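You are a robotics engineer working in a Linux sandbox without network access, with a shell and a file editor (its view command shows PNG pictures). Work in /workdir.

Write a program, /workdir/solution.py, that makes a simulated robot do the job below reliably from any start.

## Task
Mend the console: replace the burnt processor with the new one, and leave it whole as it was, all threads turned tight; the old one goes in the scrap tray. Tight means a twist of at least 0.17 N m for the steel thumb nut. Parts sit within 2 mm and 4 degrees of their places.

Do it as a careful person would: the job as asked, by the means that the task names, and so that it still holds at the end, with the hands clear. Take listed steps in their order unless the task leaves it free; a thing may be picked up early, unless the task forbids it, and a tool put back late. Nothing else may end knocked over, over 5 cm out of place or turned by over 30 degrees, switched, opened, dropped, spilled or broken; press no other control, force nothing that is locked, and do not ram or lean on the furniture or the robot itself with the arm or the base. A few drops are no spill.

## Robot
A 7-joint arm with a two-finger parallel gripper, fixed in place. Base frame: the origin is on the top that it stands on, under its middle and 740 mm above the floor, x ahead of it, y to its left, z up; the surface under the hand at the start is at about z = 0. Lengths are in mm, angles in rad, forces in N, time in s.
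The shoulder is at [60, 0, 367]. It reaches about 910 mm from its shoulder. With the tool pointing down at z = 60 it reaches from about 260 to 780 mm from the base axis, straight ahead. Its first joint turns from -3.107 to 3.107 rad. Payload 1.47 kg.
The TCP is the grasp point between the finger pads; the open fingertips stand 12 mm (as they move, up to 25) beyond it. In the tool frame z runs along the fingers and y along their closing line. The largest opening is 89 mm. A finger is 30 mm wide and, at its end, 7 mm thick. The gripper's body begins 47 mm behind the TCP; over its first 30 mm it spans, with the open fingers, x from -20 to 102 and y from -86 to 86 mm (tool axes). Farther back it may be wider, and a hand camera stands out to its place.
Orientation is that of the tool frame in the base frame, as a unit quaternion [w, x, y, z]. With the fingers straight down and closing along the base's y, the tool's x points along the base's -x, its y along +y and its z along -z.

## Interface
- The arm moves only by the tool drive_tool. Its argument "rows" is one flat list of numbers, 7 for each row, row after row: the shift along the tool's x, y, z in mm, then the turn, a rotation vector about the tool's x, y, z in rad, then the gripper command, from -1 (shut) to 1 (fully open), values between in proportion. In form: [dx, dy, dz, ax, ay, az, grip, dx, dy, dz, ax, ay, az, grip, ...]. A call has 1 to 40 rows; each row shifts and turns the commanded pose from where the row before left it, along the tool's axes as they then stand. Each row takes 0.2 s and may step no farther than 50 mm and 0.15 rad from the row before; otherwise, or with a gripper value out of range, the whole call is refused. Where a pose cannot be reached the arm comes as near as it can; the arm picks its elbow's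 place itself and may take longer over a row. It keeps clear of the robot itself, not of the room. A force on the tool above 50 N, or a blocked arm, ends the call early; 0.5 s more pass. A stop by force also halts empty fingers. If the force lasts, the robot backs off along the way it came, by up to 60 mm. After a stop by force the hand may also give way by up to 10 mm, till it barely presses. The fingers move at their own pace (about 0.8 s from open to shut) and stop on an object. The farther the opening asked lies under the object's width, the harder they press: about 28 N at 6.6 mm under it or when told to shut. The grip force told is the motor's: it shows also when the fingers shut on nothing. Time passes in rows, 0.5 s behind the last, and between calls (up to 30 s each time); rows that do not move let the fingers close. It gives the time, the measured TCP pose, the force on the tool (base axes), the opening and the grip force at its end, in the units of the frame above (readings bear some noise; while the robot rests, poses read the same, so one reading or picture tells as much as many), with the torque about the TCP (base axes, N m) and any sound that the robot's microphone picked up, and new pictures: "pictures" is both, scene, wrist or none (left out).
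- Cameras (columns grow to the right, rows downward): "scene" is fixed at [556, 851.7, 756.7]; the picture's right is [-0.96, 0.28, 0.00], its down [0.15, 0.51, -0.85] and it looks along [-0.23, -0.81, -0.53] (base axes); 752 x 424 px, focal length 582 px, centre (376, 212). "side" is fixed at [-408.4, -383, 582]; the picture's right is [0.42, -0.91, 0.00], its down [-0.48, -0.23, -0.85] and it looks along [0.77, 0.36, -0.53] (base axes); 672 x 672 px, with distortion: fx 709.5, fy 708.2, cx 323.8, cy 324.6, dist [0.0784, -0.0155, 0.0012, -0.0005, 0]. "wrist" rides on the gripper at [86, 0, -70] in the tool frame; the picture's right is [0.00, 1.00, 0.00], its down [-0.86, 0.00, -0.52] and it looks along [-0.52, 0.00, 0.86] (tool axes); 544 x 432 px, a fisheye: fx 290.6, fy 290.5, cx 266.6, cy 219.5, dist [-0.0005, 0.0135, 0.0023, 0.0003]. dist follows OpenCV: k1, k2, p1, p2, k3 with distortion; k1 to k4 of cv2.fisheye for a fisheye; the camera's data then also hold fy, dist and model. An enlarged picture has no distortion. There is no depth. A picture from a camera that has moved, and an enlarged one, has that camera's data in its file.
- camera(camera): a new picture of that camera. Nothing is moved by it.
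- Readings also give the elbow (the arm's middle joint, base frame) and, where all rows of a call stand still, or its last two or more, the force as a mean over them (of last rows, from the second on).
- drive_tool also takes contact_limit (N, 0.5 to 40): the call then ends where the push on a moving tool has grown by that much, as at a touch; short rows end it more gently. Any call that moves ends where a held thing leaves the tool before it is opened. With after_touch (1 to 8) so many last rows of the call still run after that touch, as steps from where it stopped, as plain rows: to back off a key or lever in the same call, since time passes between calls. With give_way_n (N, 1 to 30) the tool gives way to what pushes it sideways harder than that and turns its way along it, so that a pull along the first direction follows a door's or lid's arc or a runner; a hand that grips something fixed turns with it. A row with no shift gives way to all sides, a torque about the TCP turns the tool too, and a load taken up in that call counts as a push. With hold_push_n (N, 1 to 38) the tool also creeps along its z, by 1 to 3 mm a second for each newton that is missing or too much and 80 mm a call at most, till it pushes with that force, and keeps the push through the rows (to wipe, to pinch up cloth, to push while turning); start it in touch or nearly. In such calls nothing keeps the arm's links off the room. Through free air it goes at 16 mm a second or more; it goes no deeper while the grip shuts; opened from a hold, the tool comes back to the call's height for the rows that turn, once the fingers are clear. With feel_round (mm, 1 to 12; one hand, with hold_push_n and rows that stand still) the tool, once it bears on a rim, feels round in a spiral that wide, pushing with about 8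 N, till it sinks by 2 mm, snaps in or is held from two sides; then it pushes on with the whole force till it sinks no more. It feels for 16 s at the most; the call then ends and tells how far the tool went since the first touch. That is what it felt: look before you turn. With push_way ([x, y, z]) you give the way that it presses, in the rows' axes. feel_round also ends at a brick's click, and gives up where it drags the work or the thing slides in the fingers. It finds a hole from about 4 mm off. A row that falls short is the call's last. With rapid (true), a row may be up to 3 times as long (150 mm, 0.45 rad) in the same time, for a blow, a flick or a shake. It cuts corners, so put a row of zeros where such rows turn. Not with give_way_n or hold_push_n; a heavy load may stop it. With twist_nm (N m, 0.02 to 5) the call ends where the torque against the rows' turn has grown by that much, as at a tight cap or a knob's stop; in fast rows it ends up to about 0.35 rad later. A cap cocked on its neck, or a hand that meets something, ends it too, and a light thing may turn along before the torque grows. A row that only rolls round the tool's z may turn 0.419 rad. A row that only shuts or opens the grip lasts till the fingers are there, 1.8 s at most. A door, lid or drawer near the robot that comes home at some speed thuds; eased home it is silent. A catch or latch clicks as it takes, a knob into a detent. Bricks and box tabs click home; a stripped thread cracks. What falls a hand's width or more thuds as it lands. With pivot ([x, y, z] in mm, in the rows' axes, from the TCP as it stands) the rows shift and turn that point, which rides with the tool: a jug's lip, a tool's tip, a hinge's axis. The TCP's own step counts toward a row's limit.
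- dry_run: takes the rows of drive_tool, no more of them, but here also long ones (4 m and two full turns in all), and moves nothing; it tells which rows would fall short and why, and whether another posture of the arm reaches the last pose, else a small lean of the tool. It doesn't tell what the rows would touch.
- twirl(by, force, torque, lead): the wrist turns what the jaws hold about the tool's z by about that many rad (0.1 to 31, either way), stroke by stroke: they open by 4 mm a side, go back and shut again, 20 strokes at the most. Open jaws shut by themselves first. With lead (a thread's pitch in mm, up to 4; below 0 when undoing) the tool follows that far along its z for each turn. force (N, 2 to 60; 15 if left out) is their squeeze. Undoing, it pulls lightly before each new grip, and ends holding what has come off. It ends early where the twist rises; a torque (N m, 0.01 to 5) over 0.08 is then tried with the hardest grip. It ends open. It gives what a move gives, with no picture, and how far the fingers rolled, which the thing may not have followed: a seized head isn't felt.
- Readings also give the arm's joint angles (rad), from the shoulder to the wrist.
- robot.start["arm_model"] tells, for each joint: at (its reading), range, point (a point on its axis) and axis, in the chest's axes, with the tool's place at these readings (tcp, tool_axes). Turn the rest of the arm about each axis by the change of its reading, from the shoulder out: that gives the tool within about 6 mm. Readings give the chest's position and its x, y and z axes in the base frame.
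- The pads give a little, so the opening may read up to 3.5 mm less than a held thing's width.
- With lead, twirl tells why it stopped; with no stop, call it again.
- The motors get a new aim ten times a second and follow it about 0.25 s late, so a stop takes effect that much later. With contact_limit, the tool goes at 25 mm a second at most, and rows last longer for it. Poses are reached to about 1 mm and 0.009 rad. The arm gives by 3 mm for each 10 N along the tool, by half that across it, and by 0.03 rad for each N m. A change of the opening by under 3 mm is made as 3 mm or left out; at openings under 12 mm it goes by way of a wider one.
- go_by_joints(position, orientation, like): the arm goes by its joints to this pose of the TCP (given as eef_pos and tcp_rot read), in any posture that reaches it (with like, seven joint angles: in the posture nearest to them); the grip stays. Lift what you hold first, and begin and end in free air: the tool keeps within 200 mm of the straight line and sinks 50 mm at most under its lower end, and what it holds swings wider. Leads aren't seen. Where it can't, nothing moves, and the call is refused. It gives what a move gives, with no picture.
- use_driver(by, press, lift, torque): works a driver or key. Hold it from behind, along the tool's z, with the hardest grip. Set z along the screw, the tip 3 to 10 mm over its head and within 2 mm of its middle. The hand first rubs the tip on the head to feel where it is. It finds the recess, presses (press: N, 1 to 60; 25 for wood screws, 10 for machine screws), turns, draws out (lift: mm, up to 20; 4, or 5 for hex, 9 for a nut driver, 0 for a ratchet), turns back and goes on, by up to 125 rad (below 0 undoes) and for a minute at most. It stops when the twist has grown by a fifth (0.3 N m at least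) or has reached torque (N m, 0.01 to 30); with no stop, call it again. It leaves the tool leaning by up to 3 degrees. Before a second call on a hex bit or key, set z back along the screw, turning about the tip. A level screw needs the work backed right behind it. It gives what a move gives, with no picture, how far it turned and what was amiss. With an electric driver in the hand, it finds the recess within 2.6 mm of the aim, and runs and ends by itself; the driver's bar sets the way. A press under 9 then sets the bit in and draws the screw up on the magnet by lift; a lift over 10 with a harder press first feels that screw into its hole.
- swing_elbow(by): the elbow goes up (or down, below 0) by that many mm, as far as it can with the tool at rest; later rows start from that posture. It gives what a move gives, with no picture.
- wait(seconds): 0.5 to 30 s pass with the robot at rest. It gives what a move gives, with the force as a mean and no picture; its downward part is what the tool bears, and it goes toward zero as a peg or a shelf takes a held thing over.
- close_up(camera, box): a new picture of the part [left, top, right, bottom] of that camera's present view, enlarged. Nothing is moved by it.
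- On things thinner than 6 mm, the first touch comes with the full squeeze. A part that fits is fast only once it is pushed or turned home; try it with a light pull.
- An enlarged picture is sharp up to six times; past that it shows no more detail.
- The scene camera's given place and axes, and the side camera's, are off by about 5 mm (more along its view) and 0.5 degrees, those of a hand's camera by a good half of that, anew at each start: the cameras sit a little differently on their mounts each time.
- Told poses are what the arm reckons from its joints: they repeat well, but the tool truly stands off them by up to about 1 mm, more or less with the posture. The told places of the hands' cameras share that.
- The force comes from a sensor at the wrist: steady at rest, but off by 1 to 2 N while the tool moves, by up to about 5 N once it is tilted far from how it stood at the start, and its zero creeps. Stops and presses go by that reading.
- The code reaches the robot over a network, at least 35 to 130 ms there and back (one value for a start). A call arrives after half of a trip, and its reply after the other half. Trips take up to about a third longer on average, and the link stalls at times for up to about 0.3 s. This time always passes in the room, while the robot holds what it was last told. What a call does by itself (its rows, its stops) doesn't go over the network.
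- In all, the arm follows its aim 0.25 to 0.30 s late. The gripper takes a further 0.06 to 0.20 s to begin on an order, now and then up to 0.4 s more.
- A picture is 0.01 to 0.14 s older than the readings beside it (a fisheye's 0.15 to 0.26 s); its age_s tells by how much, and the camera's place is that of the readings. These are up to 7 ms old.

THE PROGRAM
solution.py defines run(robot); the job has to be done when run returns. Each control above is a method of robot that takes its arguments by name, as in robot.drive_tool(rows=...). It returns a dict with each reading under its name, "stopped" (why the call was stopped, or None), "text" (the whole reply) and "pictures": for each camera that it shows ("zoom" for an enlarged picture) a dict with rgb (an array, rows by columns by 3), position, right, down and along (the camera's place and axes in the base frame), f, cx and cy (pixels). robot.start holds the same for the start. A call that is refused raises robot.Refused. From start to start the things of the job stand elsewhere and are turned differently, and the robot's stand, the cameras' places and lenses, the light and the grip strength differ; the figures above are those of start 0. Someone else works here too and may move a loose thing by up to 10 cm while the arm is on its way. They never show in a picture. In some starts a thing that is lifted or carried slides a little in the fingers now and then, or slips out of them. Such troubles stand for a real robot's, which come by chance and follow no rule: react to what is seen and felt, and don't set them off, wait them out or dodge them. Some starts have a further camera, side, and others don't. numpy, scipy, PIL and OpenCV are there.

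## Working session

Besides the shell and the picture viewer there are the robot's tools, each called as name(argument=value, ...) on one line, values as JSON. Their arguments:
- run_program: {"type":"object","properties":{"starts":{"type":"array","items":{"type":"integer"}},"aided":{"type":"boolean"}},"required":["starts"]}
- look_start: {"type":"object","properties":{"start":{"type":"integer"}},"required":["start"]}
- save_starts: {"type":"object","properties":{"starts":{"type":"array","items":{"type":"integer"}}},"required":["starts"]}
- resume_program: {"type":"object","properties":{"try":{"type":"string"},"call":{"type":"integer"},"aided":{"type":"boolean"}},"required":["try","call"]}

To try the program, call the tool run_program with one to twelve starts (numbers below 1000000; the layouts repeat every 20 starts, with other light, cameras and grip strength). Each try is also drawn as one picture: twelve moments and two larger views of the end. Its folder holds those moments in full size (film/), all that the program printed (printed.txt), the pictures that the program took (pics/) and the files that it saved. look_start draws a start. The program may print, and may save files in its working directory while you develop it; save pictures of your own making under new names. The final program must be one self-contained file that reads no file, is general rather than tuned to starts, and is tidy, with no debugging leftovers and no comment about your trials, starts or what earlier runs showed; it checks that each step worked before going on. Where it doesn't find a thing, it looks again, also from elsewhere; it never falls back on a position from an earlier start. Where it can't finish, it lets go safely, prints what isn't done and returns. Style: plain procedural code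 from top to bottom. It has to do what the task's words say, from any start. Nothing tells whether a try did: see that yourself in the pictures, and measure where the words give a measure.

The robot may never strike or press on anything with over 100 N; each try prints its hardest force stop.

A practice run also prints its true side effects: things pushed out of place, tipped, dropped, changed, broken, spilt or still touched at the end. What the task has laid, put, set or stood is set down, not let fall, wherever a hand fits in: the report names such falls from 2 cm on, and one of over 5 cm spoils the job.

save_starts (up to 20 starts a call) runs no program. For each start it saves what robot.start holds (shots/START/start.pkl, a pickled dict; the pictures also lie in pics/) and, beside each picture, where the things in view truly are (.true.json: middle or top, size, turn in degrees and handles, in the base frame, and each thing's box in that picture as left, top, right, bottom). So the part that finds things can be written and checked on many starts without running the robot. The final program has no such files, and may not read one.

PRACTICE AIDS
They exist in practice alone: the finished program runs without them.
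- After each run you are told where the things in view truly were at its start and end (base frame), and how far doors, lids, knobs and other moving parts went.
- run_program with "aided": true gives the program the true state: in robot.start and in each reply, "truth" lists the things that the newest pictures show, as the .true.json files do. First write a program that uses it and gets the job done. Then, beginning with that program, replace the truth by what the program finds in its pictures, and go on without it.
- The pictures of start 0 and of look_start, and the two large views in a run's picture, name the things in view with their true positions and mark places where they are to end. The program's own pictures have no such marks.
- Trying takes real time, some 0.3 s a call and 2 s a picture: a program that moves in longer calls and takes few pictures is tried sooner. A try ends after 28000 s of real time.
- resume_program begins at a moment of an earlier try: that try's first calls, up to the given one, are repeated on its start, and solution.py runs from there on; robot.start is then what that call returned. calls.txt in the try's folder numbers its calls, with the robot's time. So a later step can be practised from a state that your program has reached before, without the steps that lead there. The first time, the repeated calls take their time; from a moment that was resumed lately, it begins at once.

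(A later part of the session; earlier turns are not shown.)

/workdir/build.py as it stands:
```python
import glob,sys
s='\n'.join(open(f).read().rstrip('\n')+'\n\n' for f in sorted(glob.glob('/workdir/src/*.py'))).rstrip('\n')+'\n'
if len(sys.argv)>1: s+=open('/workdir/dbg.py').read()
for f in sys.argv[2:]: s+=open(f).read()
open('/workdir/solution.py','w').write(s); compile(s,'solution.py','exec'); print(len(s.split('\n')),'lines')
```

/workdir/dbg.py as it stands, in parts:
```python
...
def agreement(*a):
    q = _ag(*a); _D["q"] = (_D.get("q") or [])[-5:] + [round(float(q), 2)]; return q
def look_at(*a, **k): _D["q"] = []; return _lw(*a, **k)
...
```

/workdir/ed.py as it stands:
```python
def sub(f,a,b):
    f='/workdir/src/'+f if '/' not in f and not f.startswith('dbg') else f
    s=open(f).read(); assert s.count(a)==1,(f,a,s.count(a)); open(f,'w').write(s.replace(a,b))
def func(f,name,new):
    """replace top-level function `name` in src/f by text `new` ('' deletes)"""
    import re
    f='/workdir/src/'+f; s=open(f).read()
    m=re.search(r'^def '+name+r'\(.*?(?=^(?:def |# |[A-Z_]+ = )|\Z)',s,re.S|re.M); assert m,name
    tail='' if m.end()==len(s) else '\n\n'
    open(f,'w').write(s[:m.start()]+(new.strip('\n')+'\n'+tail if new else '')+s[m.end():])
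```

```bash
cd /workdir && grep "measure_held" runs/014_start38/log.txt | cut -c1-160; grep "measure_held" runs/014_start20/log.txt | cut -c1-160
```

```text
 135  215.6 ...< measure_held [2 2 0.20] = True [ 1.47  0.38 26.74] [-3.  2.  8.] w24.3 q[0.86]
 140  222.1 ...< measure_held  = True [ 1.43  0.48 26.11] [-3.  3.  8.] w24.3 q[0.88]
 144  230.2 ...< measure_held  = True [ 1.42  0.49 26.2 ] [-3.  3.  8.] w23.9 q[0.89]
 263  399.3 ...< measure_held [2 2 0.20] = True [ 0.15  0.14 25.77] [4. 2. 1.] w24.7 q[0.87]
 268  407.1 ...< measure_held  = True [ 0.14  0.24 25.36] [4. 3. 1.] w24.7 q[0.89]
 292  443.7 ...< measure_held [2 2 0.20] = True [-0.09 -0.03 25.15] [-8. -0.  2.] w50.2 q[0.96]
 297  453.4 ...< measure_held  = True [-0.06  0.2  25.06] [-7. -2.  2.] w50.2 q[0.99]
 302  459.9 ...< measure_held  = True [-0.13  0.08 24.97] [ -6. -13.   2.] w50.2 q[0.99]
 328  501.9 ...< measure_held [2 2 0.20] = True [-0.39  0.13 23.57] [-2.  1.  0.] w52.1 q[0.98]
 333  514.1 ...< measure_held  = True [ 1.77 -0.08 23.93] [0. 4. 0.] w52.1 q[0.25, 0.42, 0.6, 0.53, 0.14, 0.15]
 363  564.8 ...< measure_held [2 2 0.20] = True [ 0.   -0.05 20.88] [ 3.  1. -1.] w43.7 q[0.93]
 368  573.7 ...< measure_held  = True [ 1.47  1.46 21.05] [ 0.  7. -3.] w43.7 q[0.31, 0.89, 0.47, 0.38, 0.21, 0.29]
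 372  579.6 ...< measure_held  = True [ 1.56  1.29 20.79] [ 3.  4. -2.] w43.7 q[0.0, 0.81, 0.55, 0.44, 0.42, 0.0]
 397  623.6 ...< measure_held [2 2 0.20] = True [ 0.24  0.29 21.8 ] [-8.  5. -6.] w44.1 q[0.98]
 404  635.2 ..< measure_held  = True [ 0.18  0.22 21.43] [-9.  1. -5.] w44.1 q[0.98]
 409  639.3 ..< measure_held  = True [ 0.16  0.16 21.37] [-6. -0. -3.] w44.1 q[0.99]
 437  681.2 ...< measure_held [2 2 0.20] = True [-0.08  0.13 23.42] [ 3. -1.  2.] w52.1 q[0.96]
 445  700.4 ..< measure_held  = True [-2.1   0.13 22.84] [ 2. -2.  3.] w52.1 q[0.16, 0.58, 0.54, 0.48, 0.2, 0.18]
 450  705.6 ..< measure_held  = True [-2.01  0.2  22.8 ] [ 1. -2.  2.] w52.1 q[0.17, 0.51, 0.55, 0.48, 0.19, 0.19]
 481  755.9 ...< measure_held [2 2 0.20] = True [-0.25  0.21 24.79] [-2.  3.  2.] w50.2 q[0.96]
 488  769.4 ..< measure_held  = True [-0.37  0.26 24.76] [-5.  3.  1.] w50.2 q[0.95]
 493  774.2 ..< measure_held  = True [-0.24  0.24 24.86] [-2.  3.  1.] w50.2 q[0.97]
 518  808.6 ...< measure_held [2 2 0.20] = True [-0.11  0.14 26.79] [-2. -4. 18.] w24.3 q[0.83]
 525  818.9 ..< measure_held  = True [-0.11  0.03 26.47] [-2. -3. 18.] w23.9 q[0.9]
 530  823.1 ..< measure_held  = True [ 1.81  0.3  24.76] [-2. -2. 18.] w23.9 q[0.21, 0.82, 0.27, 0.23, 0.26, 0.2]
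 654 1000.6 ...< measure_held [2 2 0.20] = True [-0.39  0.37 26.28] [1. 2. 4.] w24.7 q[0.84]
 661 1012.8 ..< measure_held  = True [-0.36  0.38 25.88] [2. 2. 4.] w24.7 q[0.87]
 666 1017.2 ..< measure_held  = True [-0.37  0.46 25.92] [2. 2. 4.] w24.7 q[0.87]
 128  198.2 ...< measure_held [2 2 0.20] = True [-0.96 -0.56 26.09] [0. 3. 3.] w24.8 q[0.9]
 133  204.6 ...< measure_held  = True [-0.88 -0.79 26.71] [-1.  2.  3.] w24.8 q[0.89]
 246  370.8 ...< measure_held [2 2 0.20] = True [-0.09 -0.54 25.89] [3. 9. 3.] w24.3 q[0.89]
 251  377.8 ...< measure_held  = True [-0.07 -0.71 25.56] [2. 9. 3.] w24.3 q[0.9]
 277  417.3 ...< measure_held [2 2 0.20] = True [-0.25 -0.94 24.78] [27.  3.  4.] w50.5 q[0.95]
 282  426.6 ...< measure_held  = True [ 0.25 -1.   24.86] [29. -0.  3.] w50.5 q[0.94]
 309  469.8 ...< measure_held [2 2 0.20] = True [ 1.28 -1.01 24.24] [9. 6. 3.] w52.1 q[0.89]
 314  482.0 ...< measure_held  = True [ 0.17  0.25 24.18] [12.  3. 13.] w52.1 q[0.24, 0.78, 0.56, 0.48, 0.2, 0.25]
 343  532.4 ...< measure_held [2 2 0.20] = True [ 0.2  -0.55 21.28] [-2. -2. -0.] w44.0 q[0.88]
 348  542.0 ...< measure_held  = True [ 1.000e-02 -1.900e-01  2.048e+01] [6. 7. 6.] w44.0 q[0.93]
 352  547.2 ...< measure_held  = True [-0.15 -0.14 20.51] [3. 1. 2.] w44.0 q[0.94]
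 375  587.8 ...< measure_held [2 2 0.20] = True [-0.49 -0.56 20.85] [-9. -0.  3.] w44.0 q[0.93]
 382  598.1 ..< measure_held  = True [-0.34 -0.41 21.09] [-9. -1.  3.] w44.0 q[0.93]
 387  603.3 ..< measure_held  = True [-0.41 -0.42 20.69] [-9. -1.  2.] w44.0 q[0.94]
 424  660.0 ...< measure_held [2 2 0.20] = True [-0.61  1.05 23.04] [-1.  3.  1.] w52.1 q[0.85]
 431  675.2 ..< measure_held  = True [ 0.61 -0.77 22.81] [-2.  6.  1.] w52.1 q[0.26, 0.71, 0.54, 0.24, 0.24, 0.23]
 436  680.5 ..< measure_held  = True [ 0.5  -1.   22.78] [-1.  6.  1.] w52.1 q[0.23, 0.68, 0.54, 0.26, 0.27, 0.28]
 468  729.8 ...< measure_held [2 2 0.20] = True [-0.12 -0.81 24.22] [10.  5.  5.] w50.0 q[1.0]
 475  743.5 ..< measure_held  = True [ 0.07 -1.08 24.08] [8. 6. 5.] w50.0 q[0.94]
 480  748.4 ..< measure_held  = True [-0.19 -0.6  23.84] [8. 6. 5.] w50.0 q[0.96]
 505  783.0 ...< measure_held [2 2 0.20] = True [-0.84 -0.7  26.2 ] [-1. -2.  8.] w24.8 q[0.87]
 512  793.4 ..< measure_held  = True [-0.84 -0.75 26.07] [-1. -2.  8.] w24.8 q[0.91]
 517  797.5 ..< measure_held  = True [-0.82 -0.77 26.46] [-1. -2.  8.] w24.8 q[0.85]
 633  971.9 ...< measure_held [2 2 0.20] = True [-0.62 -0.55 26.09] [  -2.    4. -507.] w24.3 q[0.89]
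 640  983.3 ..< measure_held  = True [-0.56 -0.69 26.61] [  -3.    4. -507.] w24.3 q[0.84]
 645  987.6 ..< measure_held  = True [-0.54 -0.66 26.74] [  -2.    4. -507.] w24.3 q[0.9]
 663 1017.6 ..< measure_held  = True [-0.54 -0.66 26.74] [  -2.    4. -507.] w23.2 q[0.4, 0.26, 0.31, 0.42, 0.34, 0.41]
 668 1022.3 ..< measure_held  = True [-0.54 -0.66 26.74] [  -2.    4. -507.] w23.2 q[0.29, 0.34, 0.28, 0.31, 0.35, 0.41]
```

```bash
cd /workdir && python3 - <<'EOF'
import sys; sys.path.insert(0,'/workdir')
from ed import *
sub('/workdir/dbg.py','''_D["q"] = (_D.get("q") or [])[-5:] + [round(float(q), 2)]; return q''','''_D["q"] = (_D.get("q") or []) + [round(float(q), 2)]
    if len(_D["q"]) > 4: _D["q"] = _D["q"][:1] + [max(_D["q"][1:-2])] + _D["q"][-2:]
    return q''')
EOF
python3 build.py debug
```

```text
1436 lines
```

run_program(starts=[40,41,42,43,44,45,46,47,48,49,50,51], aided=true)

```text
start 40: the program ran to its end; ended at 1344 s after 862 calls; force stops 0; side effects: none; picture: runs/016_start40/film.png
truly, at the start (base frame, mm): new processor middle [380.0, 86.0, 15.0], turned -135.0 degrees; heat sink middle [321.0, -137.0, 47.0], turned -135.0 degrees; cooling fan middle [321.0, -137.0, 62.0], turned -135.0 degrees; steel thumb nut middle [361.0, -98.0, 76.0], turned -135.0 degrees; steel thumb nut middle [281.0, -177.0, 76.0], turned -135.0 degrees; scrap tray top [137.0, -309.0, 4.0], turned 47.0 degrees; leaflet middle [489.0, -317.0, 133.0], turned -133.0 degrees; open console middle [331.0, -147.0, 42.0], turned -135.0 degrees; scrap tray middle [137.0, -309.0, 11.0], turned -133.0 degrees; memory card middle [97.0, -424.0, 37.0], turned -135.0 degrees; sound card middle [65.0, -456.0, 37.0], turned -135.0 degrees
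truly, at the end (base frame, mm): new processor middle [319.0, -134.0, 24.0], turned -137.0 degrees; heat sink middle [319.0, -134.0, 47.0], turned -136.0 degrees; cooling fan middle [319.0, -134.0, 62.0], turned -137.0 degrees; steel thumb nut middle [359.0, -96.0, 76.0], turned 115.0 degrees; steel thumb nut middle [278.0, -173.0, 76.0], turned 26.0 degrees; burnt processor middle [135.0, -307.0, 9.0], turned 137.0 degrees; scrap tray top [137.0, -308.0, 4.0], turned 47.0 degrees; scrap tray middle [137.0, -308.0, 11.0], turned -133.0 degrees; memory card middle [97.0, -424.0, 37.0], turned -135.0 degrees; sound card middle [65.0, -456.0, 37.0], turned -135.0 degrees; video card middle [-52.0, -388.0, 37.0], turned -135.0 degrees; processor card middle [33.0, -487.0, 37.0], turned -135.0 degrees; open console middle [328.0, -144.0, 42.0], turned -136.0 degrees; leaflet middle [489.0, -317.0, 133.0], turned -133.0 degrees; guide comb middle [-175.0, -532.0, 18.0], turned -135.0 degrees
The console is mended, and the burnt processor is in the scrap tray.
t 1344.4 calls 862

start 41: the program ran to its end; ended at 1241 s after 884 calls; force stops 0; side effects: none; picture: runs/016_start41/film.png
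truly, at the start (base frame, mm): new processor middle [730.0, -208.0, 15.0], turned -180.0 degrees; heat sink middle [530.0, -324.0, 47.0], turned 180.0 degrees; cooling fan middle [530.0, -324.0, 62.0], turned -180.0 degrees; steel thumb nut middle [586.0, -324.0, 76.0], turned -180.0 degrees; steel thumb nut middle [474.0, -324.0, 76.0], turned -180.0 degrees; scrap tray top [315.0, -254.0, 4.0], turned 32.0 degrees
truly, at the end (base frame, mm): new processor middle [530.0, -324.0, 24.0], turned -180.0 degrees; heat sink middle [530.0, -324.0, 47.0], turned 180.0 degrees; cooling fan middle [529.0, -323.0, 62.0], turned 180.0 degrees; steel thumb nut middle [585.0, -323.0, 76.0], turned 49.0 degrees; steel thumb nut middle [473.0, -323.0, 76.0], turned -74.0 degrees; burnt processor middle [315.0, -253.0, 9.0], turned 123.0 degrees; scrap tray top [315.0, -255.0, 4.0], turned 32.0 degrees; scrap tray middle [315.0, -255.0, 11.0], turned -148.0 degrees; memory card middle [169.0, -368.0, 37.0], turned -180.0 degrees; sound card middle [124.0, -368.0, 37.0], turned -180.0 degrees; video card middle [89.0, -238.0, 37.0], turned -180.0 degrees; open console middle [529.0, -337.0, 42.0], turned -180.0 degrees; processor card middle [79.0, -368.0, 37.0], turned -180.0 degrees
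The console is mended, and the burnt processor is in the scrap tray.
t 1241.4 calls 884

start 42: the program ran to its end; ended at 1264 s after 861 calls; force stops 0; side effects: none; picture: runs/016_start42/film.png
truly, at the start (base frame, mm): new processor middle [208.0, 630.0, 15.0], turned -90.0 degrees; heat sink middle [324.0, 430.0, 47.0], turned -90.0 degrees; cooling fan middle [324.0, 430.0, 62.0], turned -90.0 degrees; steel thumb nut middle [324.0, 486.0, 76.0], turned -90.0 degrees; steel thumb nut middle [324.0, 374.0, 76.0], turned -90.0 degrees; scrap tray top [452.0, 194.0, 4.0], turned 92.0 degrees; open console middle [338.0, 430.0, 42.0], turned -90.0 degrees
truly, at the end (base frame, mm): new processor middle [324.0, 430.0, 24.0], turned -90.0 degrees; heat sink middle [324.0, 430.0, 47.0], turned -90.0 degrees; cooling fan middle [324.0, 430.0, 62.0], turned -90.0 degrees; steel thumb nut middle [324.0, 486.0, 76.0], turned 122.0 degrees; steel thumb nut middle [324.0, 374.0, 76.0], turned 114.0 degrees; burnt processor middle [452.0, 194.0, 9.0], turned -88.0 degrees; scrap tray top [452.0, 195.0, 4.0], turned 92.0 degrees; scrap tray middle [452.0, 195.0, 11.0], turned -88.0 degrees; memory card middle [368.0, 69.0, 37.0], turned -90.0 degrees; sound card middle [368.0, 24.0, 37.0], turned -90.0 degrees; processor card middle [368.0, -21.0, 37.0], turned -90.0 degrees; leaflet middle [553.0, 476.0, 133.0], turned -95.0 degrees; open console middle [338.0, 430.0, 42.0], turned -90.0 degrees; video card middle [238.0, -11.0, 37.0], turned -90.0 degrees
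The console is mended, and the burnt processor is in the scrap tray.
t 1263.7 calls 861

start 43: the program ran to its end; ended at 1279 s after 853 calls; force stops 0; side effects: none; picture: runs/016_start43/film.png
truly, at the start (base frame, mm): new processor middle [416.0, 122.0, 15.0], turned -135.0 degrees; heat sink middle [356.0, -102.0, 47.0], turned -135.0 degrees; cooling fan middle [356.0, -102.0, 62.0], turned -135.0 degrees; steel thumb nut middle [396.0, -62.0, 76.0], turned -135.0 degrees; steel thumb nut middle [317.0, -141.0, 76.0], turned -135.0 degrees; scrap tray top [226.0, -249.0, 4.0], turned 17.0 degrees; open console middle [366.0, -112.0, 42.0], turned -135.0 degrees; leaflet middle [522.0, -288.0, 133.0], turned -134.0 degrees; red plug middle [650.0, 129.0, 6.0], turned 45.0 degrees; red patch lead middle [585.0, 219.0, 3.0]; red plug middle [674.0, 153.0, 6.0], turned 45.0 degrees; blue plug middle [699.0, 179.0, 6.0], turned 45.0 degrees; blue patch lead middle [634.0, 268.0, 3.0]; blue plug middle [723.0, 203.0, 6.0], turned 45.0 degrees
truly, at the end (base frame, mm): new processor middle [346.0, -87.0, 24.0], turned -143.0 degrees; heat sink middle [345.0, -88.0, 47.0], turned -143.0 degrees; cooling fan middle [345.0, -88.0, 62.0], turned -143.0 degrees; steel thumb nut middle [390.0, -54.0, 77.0], turned 162.0 degrees; steel thumb nut middle [300.0, -121.0, 76.0], turned -105.0 degrees; burnt processor middle [226.0, -248.0, 9.0], turned 107.0 degrees; scrap tray top [226.0, -249.0, 4.0], turned 17.0 degrees; scrap tray middle [226.0, -249.0, 11.0], turned -163.0 degrees; memory card middle [132.0, -388.0, 37.0], turned -135.0 degrees; sound card middle [100.0, -420.0, 37.0], turned -135.0 degrees; open console middle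 [353.0, -99.0, 42.0], turned -143.0 degrees; processor card middle [68.0, -452.0, 37.0], turned -135.0 degrees; leaflet middle [522.0, -288.0, 133.0], turned -134.0 degrees; video card middle [-17.0, -353.0, 37.0], turned -135.0 degrees
The console is mended, and the burnt processor is in the scrap tray.
t 1278.5 calls 853

start 44: the program ran to its end; ended at 1225 s after 847 calls; force stops 0; side effects: none; picture: runs/016_start44/film.png
truly, at the start (base frame, mm): new processor middle [663.0, 369.0, 15.0], turned -135.0 degrees; heat sink middle [604.0, 146.0, 47.0], turned -135.0 degrees; cooling fan middle [604.0, 146.0, 62.0], turned -135.0 degrees; steel thumb nut middle [644.0, 185.0, 76.0], turned -135.0 degrees; steel thumb nut middle [564.0, 106.0, 76.0], turned -135.0 degrees; scrap tray top [460.0, 38.0, 4.0], turned 42.0 degrees; scrap tray middle [460.0, 38.0, 11.0], turned -138.0 degrees; memory card middle [380.0, -141.0, 37.0], turned -135.0 degrees; sound card middle [348.0, -173.0, 37.0], turned -135.0 degrees; leaflet middle [704.0, -106.0, 133.0], turned -134.0 degrees; open console middle [614.0, 136.0, 42.0], turned -135.0 degrees; video card middle [231.0, -106.0, 37.0], turned -135.0 degrees; processor card middle [316.0, -205.0, 37.0], turned -135.0 degrees
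truly, at the end (base frame, mm): new processor middle [604.0, 146.0, 24.0], turned -136.0 degrees; heat sink middle [604.0, 146.0, 47.0], turned -136.0 degrees; cooling fan middle [603.0, 146.0, 62.0], turned -135.0 degrees; steel thumb nut middle [643.0, 185.0, 76.0], turned 48.0 degrees; steel thumb nut middle [564.0, 106.0, 76.0], turned 40.0 degrees; burnt processor middle [460.0, 37.0, 9.0], turned -138.0 degrees; scrap tray top [460.0, 38.0, 4.0], turned 42.0 degrees; scrap tray middle [460.0, 38.0, 11.0], turned -138.0 degrees; memory card middle [380.0, -141.0, 37.0], turned -135.0 degrees; open console middle [613.0, 136.0, 42.0], turned -135.0 degrees; sound card middle [348.0, -173.0, 37.0], turned -135.0 degrees; leaflet middle [704.0, -106.0, 133.0], turned -134.0 degrees; video card middle [231.0, -106.0, 37.0], turned -135.0 degrees; processor card middle [316.0, -205.0, 37.0], turned -135.0 degrees
The console is mended, and the burnt processor is in the scrap tray.
t 1224.6 calls 847

start 45: the program ran to its end; ended at 1290 s after 818 calls; force stops 0; side effects: none; picture: runs/016_start45/film.png
truly, at the start (base frame, mm): new processor middle [380.0, 86.0, 15.0], turned -135.0 degrees; heat sink middle [321.0, -137.0, 47.0], turned -135.0 degrees; cooling fan middle [321.0, -137.0, 62.0], turned -135.0 degrees; steel thumb nut middle [361.0, -98.0, 76.0], turned -135.0 degrees; steel thumb nut middle [281.0, -177.0, 76.0], turned -135.0 degrees; scrap tray top [137.0, -253.0, 4.0], turned 41.0 degrees; red plug middle [614.0, 94.0, 6.0], turned 45.0 degrees; red patch lead middle [549.0, 183.0, 3.0]; open console middle [331.0, -147.0, 42.0], turned -135.0 degrees; red plug middle [639.0, 118.0, 6.0], turned 45.0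 degrees; blue plug middle [664.0, 143.0, 6.0], turned 45.0 degrees; leaflet middle [508.0, -277.0, 133.0], turned -129.0 degrees; blue patch lead middle [598.0, 233.0, 3.0]; blue plug middle [688.0, 167.0, 6.0], turned 45.0 degrees
truly, at the end (base frame, mm): new processor middle [319.0, -120.0, 24.0], turned -143.0 degrees; heat sink middle [319.0, -120.0, 47.0], turned -143.0 degrees; cooling fan middle [318.0, -121.0, 62.0], turned -143.0 degrees; steel thumb nut middle [363.0, -86.0, 77.0], turned -161.0 degrees; steel thumb nut middle [273.0, -154.0, 76.0], turned -67.0 degrees; burnt processor middle [137.0, -252.0, 9.0], turned 131.0 degrees; scrap tray top [138.0, -253.0, 4.0], turned 41.0 degrees; scrap tray middle [138.0, -253.0, 11.0], turned -139.0 degrees; memory card middle [97.0, -424.0, 37.0], turned -135.0 degrees; sound card middle [65.0, -456.0, 37.0], turned -135.0 degrees; video card middle [-52.0, -388.0, 37.0], turned -135.0 degrees; open console middle [327.0, -131.0, 42.0], turned -143.0 degrees; processor card middle [33.0, -487.0, 37.0], turned -135.0 degrees; leaflet middle [508.0, -277.0, 133.0], turned -129.0 degrees
The console is mended, and the burnt processor is in the scrap tray.
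t 1289.5 calls 818

start 46: the program ran to its end; ended at 1253 s after 880 calls; force stops 0; side effects: none; picture: runs/016_start46/film.png
truly, at the start (base frame, mm): new processor middle [734.0, 440.0, 15.0], turned -135.0 degrees; heat sink middle [675.0, 216.0, 47.0], turned -135.0 degrees; cooling fan middle [675.0, 216.0, 62.0], turned -135.0 degrees; steel thumb nut middle [714.0, 256.0, 76.0], turned -135.0 degrees; steel thumb nut middle [635.0, 177.0, 76.0], turned -135.0 degrees; scrap tray top [453.0, 108.0, 4.0], turned 49.0 degrees; scrap tray middle [453.0, 108.0, 11.0], turned -131.0 degrees; video card middle [302.0, -35.0, 37.0], turned -135.0 degrees
truly, at the end (base frame, mm): new processor middle [675.0, 217.0, 24.0], turned -135.0 degrees; heat sink middle [674.0, 217.0, 47.0], turned -135.0 degrees; cooling fan middle [674.0, 217.0, 62.0], turned -135.0 degrees; steel thumb nut middle [714.0, 256.0, 76.0], turned 9.0 degrees; steel thumb nut middle [635.0, 177.0, 76.0], turned 65.0 degrees; burnt processor middle [451.0, 108.0, 9.0], turned -130.0 degrees; scrap tray top [454.0, 109.0, 4.0], turned 49.0 degrees; scrap tray middle [454.0, 109.0, 11.0], turned -131.0 degrees; memory card middle [450.0, -70.0, 37.0], turned -135.0 degrees; video card middle [302.0, -35.0, 37.0], turned -135.0 degrees; sound card middle [418.0, -102.0, 37.0], turned -135.0 degrees; processor card middle [387.0, -134.0, 37.0], turned -135.0 degrees; open console middle [685.0, 207.0, 42.0], turned -135.0 degrees; leaflet middle [773.0, 9.0, 133.0], turned -133.0 degrees
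The console is mended, and the burnt processor is in the scrap tray.
t 1252.7 calls 880

start 47: the program ran to its end; ended at 1221 s after 817 calls; force stops 0; side effects: none; picture: runs/016_start47/film.png
truly, at the start (base frame, mm): new processor middle [208.0, 630.0, 15.0], turned -90.0 degrees; heat sink middle [324.0, 430.0, 47.0], turned -90.0 degrees; cooling fan middle [324.0, 430.0, 62.0], turned -90.0 degrees; steel thumb nut middle [324.0, 486.0, 76.0], turned -90.0 degrees; steel thumb nut middle [324.0, 374.0, 76.0], turned -90.0 degrees; scrap tray top [297.0, 210.0, 4.0], turned 66.0 degrees; open console middle [338.0, 430.0, 42.0], turned -90.0 degrees; scrap tray middle [297.0, 210.0, 11.0], turned -114.0 degrees; leaflet middle [535.0, 340.0, 133.0], turned -90.0 degrees
truly, at the end (base frame, mm): new processor middle [323.0, 429.0, 24.0], turned -90.0 degrees; heat sink middle [324.0, 429.0, 47.0], turned -90.0 degrees; cooling fan middle [323.0, 429.0, 62.0], turned -90.0 degrees; steel thumb nut middle [323.0, 485.0, 77.0], turned -139.0 degrees; steel thumb nut middle [323.0, 373.0, 76.0], turned -51.0 degrees; burnt processor middle [296.0, 209.0, 9.0], turned -114.0 degrees; scrap tray top [297.0, 210.0, 4.0], turned 66.0 degrees; scrap tray middle [297.0, 210.0, 11.0], turned -114.0 degrees; memory card middle [368.0, 69.0, 37.0], turned -90.0 degrees; sound card middle [368.0, 24.0, 37.0], turned -90.0 degrees; video card middle [238.0, -11.0, 37.0], turned -90.0 degrees; leaflet middle [535.0, 340.0, 133.0], turned -90.0 degrees; processor card middle [368.0, -21.0, 37.0], turned -90.0 degrees; open console middle [337.0, 429.0, 42.0], turned -90.0 degrees
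The console is mended, and the burnt processor is in the scrap tray.
t 1220.7 calls 817

start 48: the program ran to its end; ended at 1364 s after 870 calls; force stops 0; side effects: none; picture: runs/016_start48/film.png
truly, at the start (base frame, mm): new processor middle [310.0, 86.0, 15.0], turned -135.0 degrees; heat sink middle [250.0, -137.0, 47.0], turned -135.0 degrees; cooling fan middle [250.0, -137.0, 62.0], turned -135.0 degrees; steel thumb nut middle [290.0, -98.0, 76.0], turned -135.0 degrees; steel thumb nut middle [211.0, -177.0, 76.0], turned -135.0 degrees; scrap tray top [99.0, -274.0, 4.0], turned 17.0 degrees; leaflet middle [445.0, -283.0, 133.0], turned -136.0 degrees; red plug middle [544.0, 94.0, 6.0], turned 45.0 degrees; red plug middle [568.0, 118.0, 6.0], turned 45.0 degrees; open console middle [260.0, -147.0, 42.0], turned -135.0 degrees; blue plug middle [593.0, 143.0, 6.0], turned 45.0 degrees; red patch lead middle [479.0, 183.0, 3.0]; blue plug middle [617.0, 167.0, 6.0], turned 45.0 degrees; blue patch lead middle [528.0, 233.0, 3.0]
truly, at the end (base frame, mm): new processor middle [249.0, -136.0, 24.0], turned -135.0 degrees; heat sink middle [249.0, -135.0, 47.0], turned -135.0 degrees; cooling fan middle [249.0, -136.0, 62.0], turned -135.0 degrees; steel thumb nut middle [288.0, -96.0, 76.0], turned 148.0 degrees; steel thumb nut middle [209.0, -175.0, 76.0], turned -63.0 degrees; burnt processor middle [97.0, -275.0, 9.0], turned 106.0 degrees; scrap tray top [98.0, -275.0, 4.0], turned 17.0 degrees; scrap tray middle [98.0, -275.0, 11.0], turned -163.0 degrees; memory card middle [26.0, -424.0, 37.0], turned -135.0 degrees; sound card middle [-6.0, -456.0, 37.0], turned -135.0 degrees; open console middle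 [259.0, -145.0, 42.0], turned -135.0 degrees; video card middle [-123.0, -388.0, 37.0], turned -135.0 degrees; processor card middle [-38.0, -487.0, 37.0], turned -135.0 degrees; leaflet middle [445.0, -283.0, 133.0], turned -136.0 degrees
The console is mended, and the burnt processor is in the scrap tray.
t 1363.8 calls 870

start 49: the program ran to its end; ended at 1240 s after 860 calls; force stops 0; side effects: none; picture: runs/016_start49/film.png
truly, at the start (base frame, mm): new processor middle [734.0, 440.0, 15.0], turned -135.0 degrees; heat sink middle [675.0, 216.0, 47.0], turned -135.0 degrees; cooling fan middle [675.0, 216.0, 62.0], turned -135.0 degrees; steel thumb nut middle [714.0, 256.0, 76.0], turned -135.0 degrees; steel thumb nut middle [635.0, 177.0, 76.0], turned -135.0 degrees; scrap tray top [465.0, 107.0, 4.0], turned 58.0 degrees
truly, at the end (base frame, mm): new processor middle [675.0, 216.0, 24.0], turned -135.0 degrees; heat sink middle [675.0, 216.0, 47.0], turned -135.0 degrees; cooling fan middle [674.0, 216.0, 62.0], turned -135.0 degrees; steel thumb nut middle [714.0, 256.0, 76.0], turned 75.0 degrees; steel thumb nut middle [635.0, 177.0, 76.0], turned 70.0 degrees; burnt processor middle [466.0, 106.0, 9.0], turned -122.0 degrees; scrap tray top [466.0, 107.0, 4.0], turned 58.0 degrees; scrap tray middle [466.0, 107.0, 11.0], turned -122.0 degrees; memory card middle [450.0, -70.0, 37.0], turned -135.0 degrees; sound card middle [418.0, -102.0, 37.0], turned -135.0 degrees; video card middle [302.0, -35.0, 37.0], turned -135.0 degrees; processor card middle [387.0, -134.0, 37.0], turned -135.0 degrees; open console middle [684.0, 206.0, 42.0], turned -135.0 degrees; leaflet middle [865.0, 67.0, 133.0],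 turned -134.0 degrees
The console is mended, and the burnt processor is in the scrap tray.
t 1240.0 calls 860

start 50: the program ran to its end; ended at 1240 s after 821 calls; force stops 0; side effects: none; picture: runs/016_start50/film.png
truly, at the start (base frame, mm): new processor middle [730.0, -208.0, 15.0], turned -180.0 degrees; heat sink middle [530.0, -324.0, 47.0], turned 180.0 degrees; cooling fan middle [530.0, -324.0, 62.0], turned -180.0 degrees; steel thumb nut middle [586.0, -324.0, 76.0], turned -180.0 degrees; steel thumb nut middle [474.0, -324.0, 76.0], turned -180.0 degrees; burnt processor middle [530.0, -324.0, 24.0], turned 180.0 degrees; scrap tray top [313.0, -285.0, 4.0], turned 13.0 degrees; scrap tray middle [313.0, -285.0, 11.0], turned -167.0 degrees; memory card middle [169.0, -368.0, 37.0], turned -180.0 degrees; open console middle [530.0, -338.0, 42.0], turned -180.0 degrees; sound card middle [124.0, -368.0, 37.0], turned -180.0 degrees; video card middle [89.0, -238.0, 37.0], turned -180.0 degrees; processor card middle [79.0, -368.0, 37.0], turned -180.0 degrees; leaflet middle [543.0, -546.0, 133.0], turned 178.0 degrees
truly, at the end (base frame, mm): new processor middle [530.0, -324.0, 24.0], turned 180.0 degrees; heat sink middle [530.0, -324.0, 47.0], turned -180.0 degrees; cooling fan middle [530.0, -323.0, 62.0], turned -180.0 degrees; steel thumb nut middle [586.0, -323.0, 76.0], turned 56.0 degrees; steel thumb nut middle [474.0, -324.0, 76.0], turned -80.0 degrees; burnt processor middle [314.0, -285.0, 9.0], turned -168.0 degrees; scrap tray top [314.0, -286.0, 4.0], turned 13.0 degrees; scrap tray middle [314.0, -286.0, 11.0], turned -167.0 degrees; memory card middle [169.0, -368.0, 37.0], turned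 -180.0 degrees; sound card middle [124.0, -368.0, 37.0], turned -180.0 degrees; video card middle [89.0, -238.0, 37.0], turned -180.0 degrees; processor card middle [79.0, -368.0, 37.0], turned -180.0 degrees; open console middle [530.0, -338.0, 42.0], turned -180.0 degrees; leaflet middle [543.0, -546.0, 133.0], turned 178.0 degrees
The console is mended, and the burnt processor is in the scrap tray.
t 1240.1 calls 821

start 51: the program ran to its end; ended at 1298 s after 860 calls; force stops 0; side effects: none; picture: runs/016_start51/film.png
truly, at the start (base frame, mm): new processor middle [416.0, 122.0, 15.0], turned -135.0 degrees; heat sink middle [356.0, -102.0, 47.0], turned -135.0 degrees; cooling fan middle [356.0, -102.0, 62.0], turned -135.0 degrees; steel thumb nut middle [396.0, -62.0, 76.0], turned -135.0 degrees; steel thumb nut middle [317.0, -141.0, 76.0], turned -135.0 degrees; scrap tray top [245.0, -278.0, 4.0], turned 54.0 degrees; leaflet middle [534.0, -251.0, 133.0], turned -135.0 degrees; scrap tray middle [245.0, -278.0, 11.0], turned -126.0 degrees; memory card middle [132.0, -388.0, 37.0], turned -135.0 degrees; open console middle [366.0, -112.0, 42.0], turned -135.0 degrees; sound card middle [100.0, -420.0, 37.0], turned -135.0 degrees; processor card middle [68.0, -452.0, 37.0], turned -135.0 degrees
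truly, at the end (base frame, mm): new processor middle [355.0, -101.0, 24.0], turned -135.0 degrees; heat sink middle [355.0, -101.0, 47.0], turned -135.0 degrees; cooling fan middle [355.0, -101.0, 62.0], turned -135.0 degrees; steel thumb nut middle [394.0, -61.0, 76.0], turned 96.0 degrees; steel thumb nut middle [315.0, -141.0, 76.0], turned 3.0 degrees; burnt processor middle [243.0, -279.0, 9.0], turned 143.0 degrees; scrap tray top [245.0, -279.0, 4.0], turned 54.0 degrees; scrap tray middle [245.0, -279.0, 11.0], turned -126.0 degrees; memory card middle [132.0, -388.0, 37.0], turned -135.0 degrees; sound card middle [100.0, -420.0, 37.0], turned -135.0 degrees; open console middle [365.0, -111.0, 42.0], turned -135.0 degrees; processor card middle [68.0, -452.0, 37.0], turned -135.0 degrees; leaflet middle [534.0, -251.0, 133.0], turned -135.0 degrees; video card middle [-17.0, -353.0, 37.0], turned -135.0 degrees
The console is mended, and the burnt processor is in the scrap tray.
t 1298.2 calls 860
```

```bash
cd /workdir; cat moves.py; python3 moves.py 016; python3 slides.py 016; grep -h "< calibrate" runs/016*/log.txt | sed 's/.*None//' | cut -c1-170
```

```text
import sys,re,glob,numpy as np
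for f in sorted(glob.glob(f'/workdir/runs/{sys.argv[1]}*/log.txt')):
    L=open(f).read().split('\n'); step=''; print(f.split('/')[-2])
    for i,l in enumerate(L):
        if re.match(r'\s*\d+\s+[\d.]+ > ',l): step=l.split('> ')[1]
        if '< sight console' in l:
            p=re.findall(r'P\(([-\d.]+),([-\d.]+),[-\d.]+ y([-\d.]+)',l)
            if len(p)==2:
                a,b=np.array(p,float)
                if np.hypot(*(a-b)[:2])>2 or abs(a[2]-b[2])>1: print('   ',l[:11],step,np.round(b-a,1))
016_start40
     812 1259.2 tighten second nut [-1.5  1.7 -1.2]
016_start41
016_start42
016_start43
     799 1174.4 tighten second nut [-9.  13.4 -8.2]
016_start44
016_start45
     748 1148.1 tighten second nut [-1.4  1.5 -1.1]
     766 1196.1 tighten second nut [-0.7 14.5 -6.8]
016_start46
016_start47
016_start48
016_start49
016_start50
016_start51
016_start40 
016_start41 317:heat sink LEFT [529.4, -323.7, 88.4]; 677:second nut d[ 0.   0.  -1.7] r[0. 0. 0.]
016_start42 
016_start43 
016_start44 
016_start45 
016_start46 
016_start47 
016_start48 
016_start49 329:heat sink d[0.  0.2 5.4] r[-3.  1. -7.]; 395:new processor d[-0.2  0.7  1. ] r[ 4. 57. -6.]
016_start50 
016_start51 
 [0.11 0.2  0.07] [-3.5 -3.3  1.2] P(320.5,-135.8,0.0 y45.0 t0.0) T[321.0, -137.0, 62.0]y-135.0t0 bias [-0.21  0.79  0.  ]
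 [-1.06  2.83 -8.06] [ 1.4 -1.3  2.4] P(530.4,-323.5,0.0 y0.1 t0.0) T[530.0, -324.0, 62.0]y-180.0t0 bias [0.87 0.1  0.  ]
 [-1.99  3.13 -0.26] [ 1.8  1.8 -1.7] P(323.0,430.5,0.0 y90.3 t0.0) T[324.0, 430.0, 62.0]y-90.0t0 bias [-1.22  0.06  0.  ]
 [ 3.35 -1.11 -1.76] [-0.5 -0.  -1. ] P(356.4,-100.8,0.0 y45.0 t0.0) T[356.0, -102.0, 62.0]y-135.0t0 bias [0.   0.77 0.  ]
 [-2.06  3.52  4.17] [0.1 1.1 3.7] P(603.3,146.2,0.0 y45.0 t0.0) T[604.0, 146.0, 62.0]y-135.0t0 bias [-0.66  0.77  0.  ]
 [ 0.93  3.25 -4.08] [-0.7  1.9  0. ] P(320.5,-137.7,0.0 y44.9 t0.0) T[321.0, -137.0, 62.0]y-135.0t0 bias [-0.79 -0.63  0.  ]
 [ 4.29  2.31 -1.29] [-4.9 -1.9 -3.5] P(674.9,214.8,0.0 y45.1 t0.0) T[675.0, 216.0, 62.0]y-135.0t0 bias [-0.57 -0.7   0.  ]
 [-0.38  1.24 -1.43] [5.6 1.1 0.6] P(324.3,429.1,0.0 y90.0 t0.0) T[324.0, 430.0, 62.0]y-90.0t0 bias [ 0.73 -0.75  0.  ]
 [ 1.37  0.15 -1.23] [-0.5 -1.9  4.9] P(251.2,-138.1,0.0 y44.8 t0.0) T[250.0, -137.0, 62.0]y-135.0t0 bias [ 0.69 -0.59  0.  ]
 [ 1.2  -3.12  6.65] [-5.4  1.8  1.7] P(675.6,217.1,0.0 y45.0 t0.0) T[675.0, 216.0, 62.0]y-135.0t0 bias [0.57 0.74 0.  ]
 [2.84 0.14 0.06] [-8.8  3.7  6.6] P(531.0,-324.8,0.0 y-0.7 t0.0) T[530.0, -324.0, 62.0]y-180.0t0 bias [ 0.37 -0.93  0.  ]
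 [-0.25  1.47  1.83] [-5.5  3.7  2.5] P(355.8,-102.6,0.0 y45.1 t0.0) T[356.0, -102.0, 62.0]y-135.0t0 bias [-0.41 -0.68  0.  ]
```

```bash
cd /workdir && grep -v "< sight console\|< sight_on" runs/016_start43/log.txt | cut -c1-230 | awk '$1>=745 && $1<=850'; echo; grep -v "< sight console\|< sight_on" runs/016_start45/log.txt | cut -c1-230 | awk '$1>=735 && $1<=815'
```

```text
 773 1109.6 ..< turn_nut -4.17 = True 
 778 1117.0 ...< locate second nut = P(315.2,-139.9,70.8 y45.3 t0.1) q[0.92, 0.9, 0.92] T[394.0, -62.0, 77.0]y-54.0t0 T[315.0, -141.0, 77.0]y14.0t0
 789 1129.7 ...< line_up H(315.2,-139.9,124.0 h45.3 l0.0) = None err [ 0.43 -0.1   0.13] [-3.  1.  2.]
 790 1131.7 ..< reach_for second nut 2 = P(315.2,-139.9,70.8 y45.3 t0.1) H(314.8,-139.7,98.6 h45.3 l-0.0) j3 -0.9
 790 1131.7 .< run_down second nut = None 
 792 1140.8 .! twirl {'by': 2.8} [301.0, -123.5, 99.1] w36.8 F[1.2, 0.7, -0.2] j[-0.6  1.6] fingers rolled: 2.793 | strokes: 2
 794 1151.4 .! twirl {'by': 2.8} [301.3, -120.2, 99.5] w37.6 F[0.8, 0.7, -0.5] j[-0.4  1.4] fingers rolled: 2.793 | strokes: 2
 796 1170.0 .! twirl {'by': 2.8} [301.3, -121.4, 99.0] w36.4 F[0.9, 0.6, -0.5] j[-0.5  0.1] fingers rolled: 1.92 | strokes: 3 | stopped: the twist at the wrist rose to the torque asked for
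 804 1180.0 .< locate second nut = P(300.8,-120.4,69.8 y37.1 t0.0) q[0.92, 0.91, 0.2] T[390.0, -54.0, 77.0]y-62.0t0 T[301.0, -122.0, 76.0]y-104.0t0
 804 1180.0 < tighten second nut = None 
 804 1180.0 > tighten first nut
 804 1180.0 .> run_down first nut
 809 1184.4 ...< locate first nut = P(390.0,-53.0,70.4 y37.1 t0.0) q[0.88, 0.89, 0.9] T[390.0, -54.0, 77.0]y-62.0t0 T[301.0, -122.0, 76.0]y-104.0t0
 813 1189.2 ...< line_up H(390.0,-53.1,123.6 h37.1 l0.0) = None err [ 0.16 -0.18 -0.24] [ 2.  1. -1.]
 814 1191.3 ..< reach_for first nut 2 = P(390.0,-53.0,70.4 y37.1 t0.0) H(389.5,-53.1,98.7 h37.1 l0.0) j3 -0.5
 814 1191.3 .< run_down first nut = None 
 816 1203.6 .! twirl {'by': 2.8} [389.9, -53.4, 99.5] w37.6 F[0.9, 0.5, 0.0] j[-0.4  1.4] fingers rolled: 2.793 | strokes: 2
 818 1217.8 .! twirl {'by': 2.8} [390.2, -52.2, 100.0] w37.2 F[0.9, 0.3, -0.3] j[-0.1 -1.2] fingers rolled: 0.017 | strokes: 2 | stopped: the twist at the wrist rose to the torque asked for
 823 1221.8 .< locate first nut = P(390.2,-52.7,70.1 y37.3 t0.0) q[0.91, 0.9, 0.12] T[390.0, -54.0, 76.0]y162.0t0 T[301.0, -122.0, 76.0]y-104.0t0
 823 1221.8 < tighten first nut = None 
 823 1221.8 > tighten second nut
 823 1221.8 .> run_down second nut
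 828 1226.4 ...< locate second nut = P(300.7,-120.6,69.9 y37.3 t0.0) q[0.92, 0.9, 0.9] T[390.0, -54.0, 76.0]y162.0t0 T[301.0, -122.0, 76.0]y-104.0t0
 836 1235.4 ...< line_up H(300.7,-120.7,123.1 h37.3 l0.0) = None err [-0.   -0.08 -0.25] [-0.  0.  1.]
 837 1237.4 ..< reach_for second nut 2 = P(300.7,-120.6,69.9 y37.3 t0.0) H(300.7,-120.4,98.7 h37.3 l-0.0) j3 -0.3
 837 1237.4 .< run_down second nut = None 
 839 1247.7 .! twirl {'by': 2.8} [300.7, -121.5, 98.0] w36.8 F[0.8, 0.6, 0.4] j[-0.1  1.4] fingers rolled: 2.793 | strokes: 2
 841 1263.1 .! twirl {'by': 2.8} [299.9, -121.3, 97.8] w37.2 F[1.1, 0.5, -0.1] j[-0.3 -0.9] fingers rolled: 0.367 | strokes: 2 | stopped: the twist at the wrist rose to the torque asked for
 846 1266.9 .< locate second nut = P(300.6,-120.2,69.9 y37.1 t0.0) q[0.91, 0.9, 0.23] T[390.0, -54.0, 77.0]y162.0t0 T[300.0, -121.0, 76.0]y-105.0t0
 846 1266.9 < tighten second nut = None 
 846 1266.9 > scrap burnt processor
 849 1271.0 ..< sight tray P(225.8,-248.4,-0.0 y107.1 t0.0) = P(225.8,-248.2,-0.0 y107.1 t0.0) q[1.0, 1.0, 1.0]
 849 1271.0 .< locate tray = P(225.8,-248.2,-0.0 y107.1 t0.0) q[1.0, 1.0, 1.0] T[226.0, -249.0, 4.0]y17.0tNone T[226.0, -249.0, 11.0]y-163.0t0

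 744 1136.7 ..< turn_nut -4.52 = True 
 750 1149.5 ...< locate second nut = P(278.1,-174.2,70.4 y43.8 t0.0) q[0.89, 0.88, 0.88] T[359.0, -96.0, 77.0]y-105.0t0 T[278.0, -174.0, 77.0]y-121.0t0
 758 1159.6 ...< line_up H(278.1,-174.2,123.6 h43.8 l0.0) = None err [ 0.11 -0.01 -0.26] [ 1. -2.  1.]
 759 1161.7 ..< reach_for second nut 2 = P(278.1,-174.2,70.4 y43.8 t0.0) H(278.2,-174.0,98.6 h43.8 l0.1) j3 -2.2
 759 1161.7 .< run_down second nut = None 
 761 1170.9 .! twirl {'by': 2.8} [275.1, -156.2, 99.7] w37.2 F[0.1, 0.0, 0.6] j[-1.5  0.7] fingers rolled: 2.793 | strokes: 2
 763 1189.0 .! twirl {'by': 2.8} [273.4, -153.2, 99.0] w36.4 F[0.4, -0.1, 0.7] j[-1.5  0.1] fingers rolled: 1.937 | strokes: 3 | stopped: the twist at the wrist rose to the torque asked for
 771 1202.8 .< locate second nut = P(273.1,-154.5,69.7 y37.0 t0.0) q[0.9, 0.9, 0.07] T[363.0, -87.0, 77.0]y-111.0t0 T[273.0, -154.0, 76.0]y-66.0t0
 771 1202.8 < tighten second nut = None 
 771 1202.8 > tighten first nut
 771 1202.8 .> run_down first nut
 776 1208.7 ...< locate first nut = P(362.2,-87.0,70.4 y37.0 t0.0) q[0.92, 0.92, 0.92] T[363.0, -87.0, 77.0]y-111.0t0 T[273.0, -154.0, 76.0]y-66.0t0
 784 1218.8 ...< line_up H(362.2,-87.0,123.6 h37.0 l0.0) = None err [0.2  0.28 0.52] [0. 0. 4.]
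 785 1220.9 ..< reach_for first nut 2 = P(362.2,-87.0,70.4 y37.0 t0.0) H(361.9,-87.0,98.2 h37.2 l0.0) j3 -1.0
 785 1220.9 .< run_down first nut = None 
 787 1238.0 .! twirl {'by': 2.8} [362.5, -86.5, 97.7] w37.2 F[0.3, 0.1, 0.3] j[-1.  -1.2] fingers rolled: 0.646 | strokes: 2 | stopped: the twist at the wrist rose to the torque asked for
 792 1242.6 .< locate first nut = P(362.1,-86.8,70.2 y37.1 t0.0) q[0.91, 0.93, 0.92] T[363.0, -86.0, 77.0]y-161.0t0 T[273.0, -154.0, 76.0]y-66.0t0
 792 1242.6 < tighten first nut = None 
 792 1242.6 > tighten second nut
 792 1242.6 .> run_down second nut
 797 1248.4 ...< locate second nut = P(273.1,-154.5,69.9 y37.1 t0.0) q[0.93, 0.93, 0.92] T[363.0, -86.0, 77.0]y-161.0t0 T[273.0, -154.0, 76.0]y-66.0t0
 803 1256.6 ...< line_up H(273.1,-154.5,123.1 h37.1 l0.0) = None err [0.01 0.3  0.55] [-1. -3. -4.]
 804 1258.7 ..< reach_for second nut 2 = P(273.1,-154.5,69.9 y37.1 t0.0) H(273.0,-154.5,98.1 h36.8 l0.1) j3 -1.5
 804 1258.7 .< run_down second nut = None 
 806 1272.1 .! twirl {'by': 2.8} [273.4, -153.9, 97.5] w36.4 F[0.3, -0.1, 0.2] j[-1.6 -1.2] fingers rolled: 0.017 | strokes: 2 | stopped: the twist at the wrist rose to the torque asked for
 811 1276.6 .< locate second nut = P(273.1,-154.6,69.8 y37.0 t0.0) q[0.89, 0.88, 0.48] T[363.0, -86.0, 77.0]y-161.0t0 T[273.0, -154.0, 76.0]y-67.0t0
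 811 1276.6 < tighten second nut = None 
 811 1276.6 > scrap burnt processor
 814 1282.0 ..< sight tray P(137.1,-253.9,-0.0 y130.6 t0.0) = P(137.2,-254.0,-0.0 y130.6 t0.0) q[1.0, 1.0, 1.0]
 814 1282.0 .< locate tray = P(137.2,-254.0,-0.0 y130.6 t0.0) q[1.0, 1.0, 1.0] T[138.0, -253.0, 4.0]y41.0tNone T[138.0, -253.0, 11.0]y-139.0t0
```

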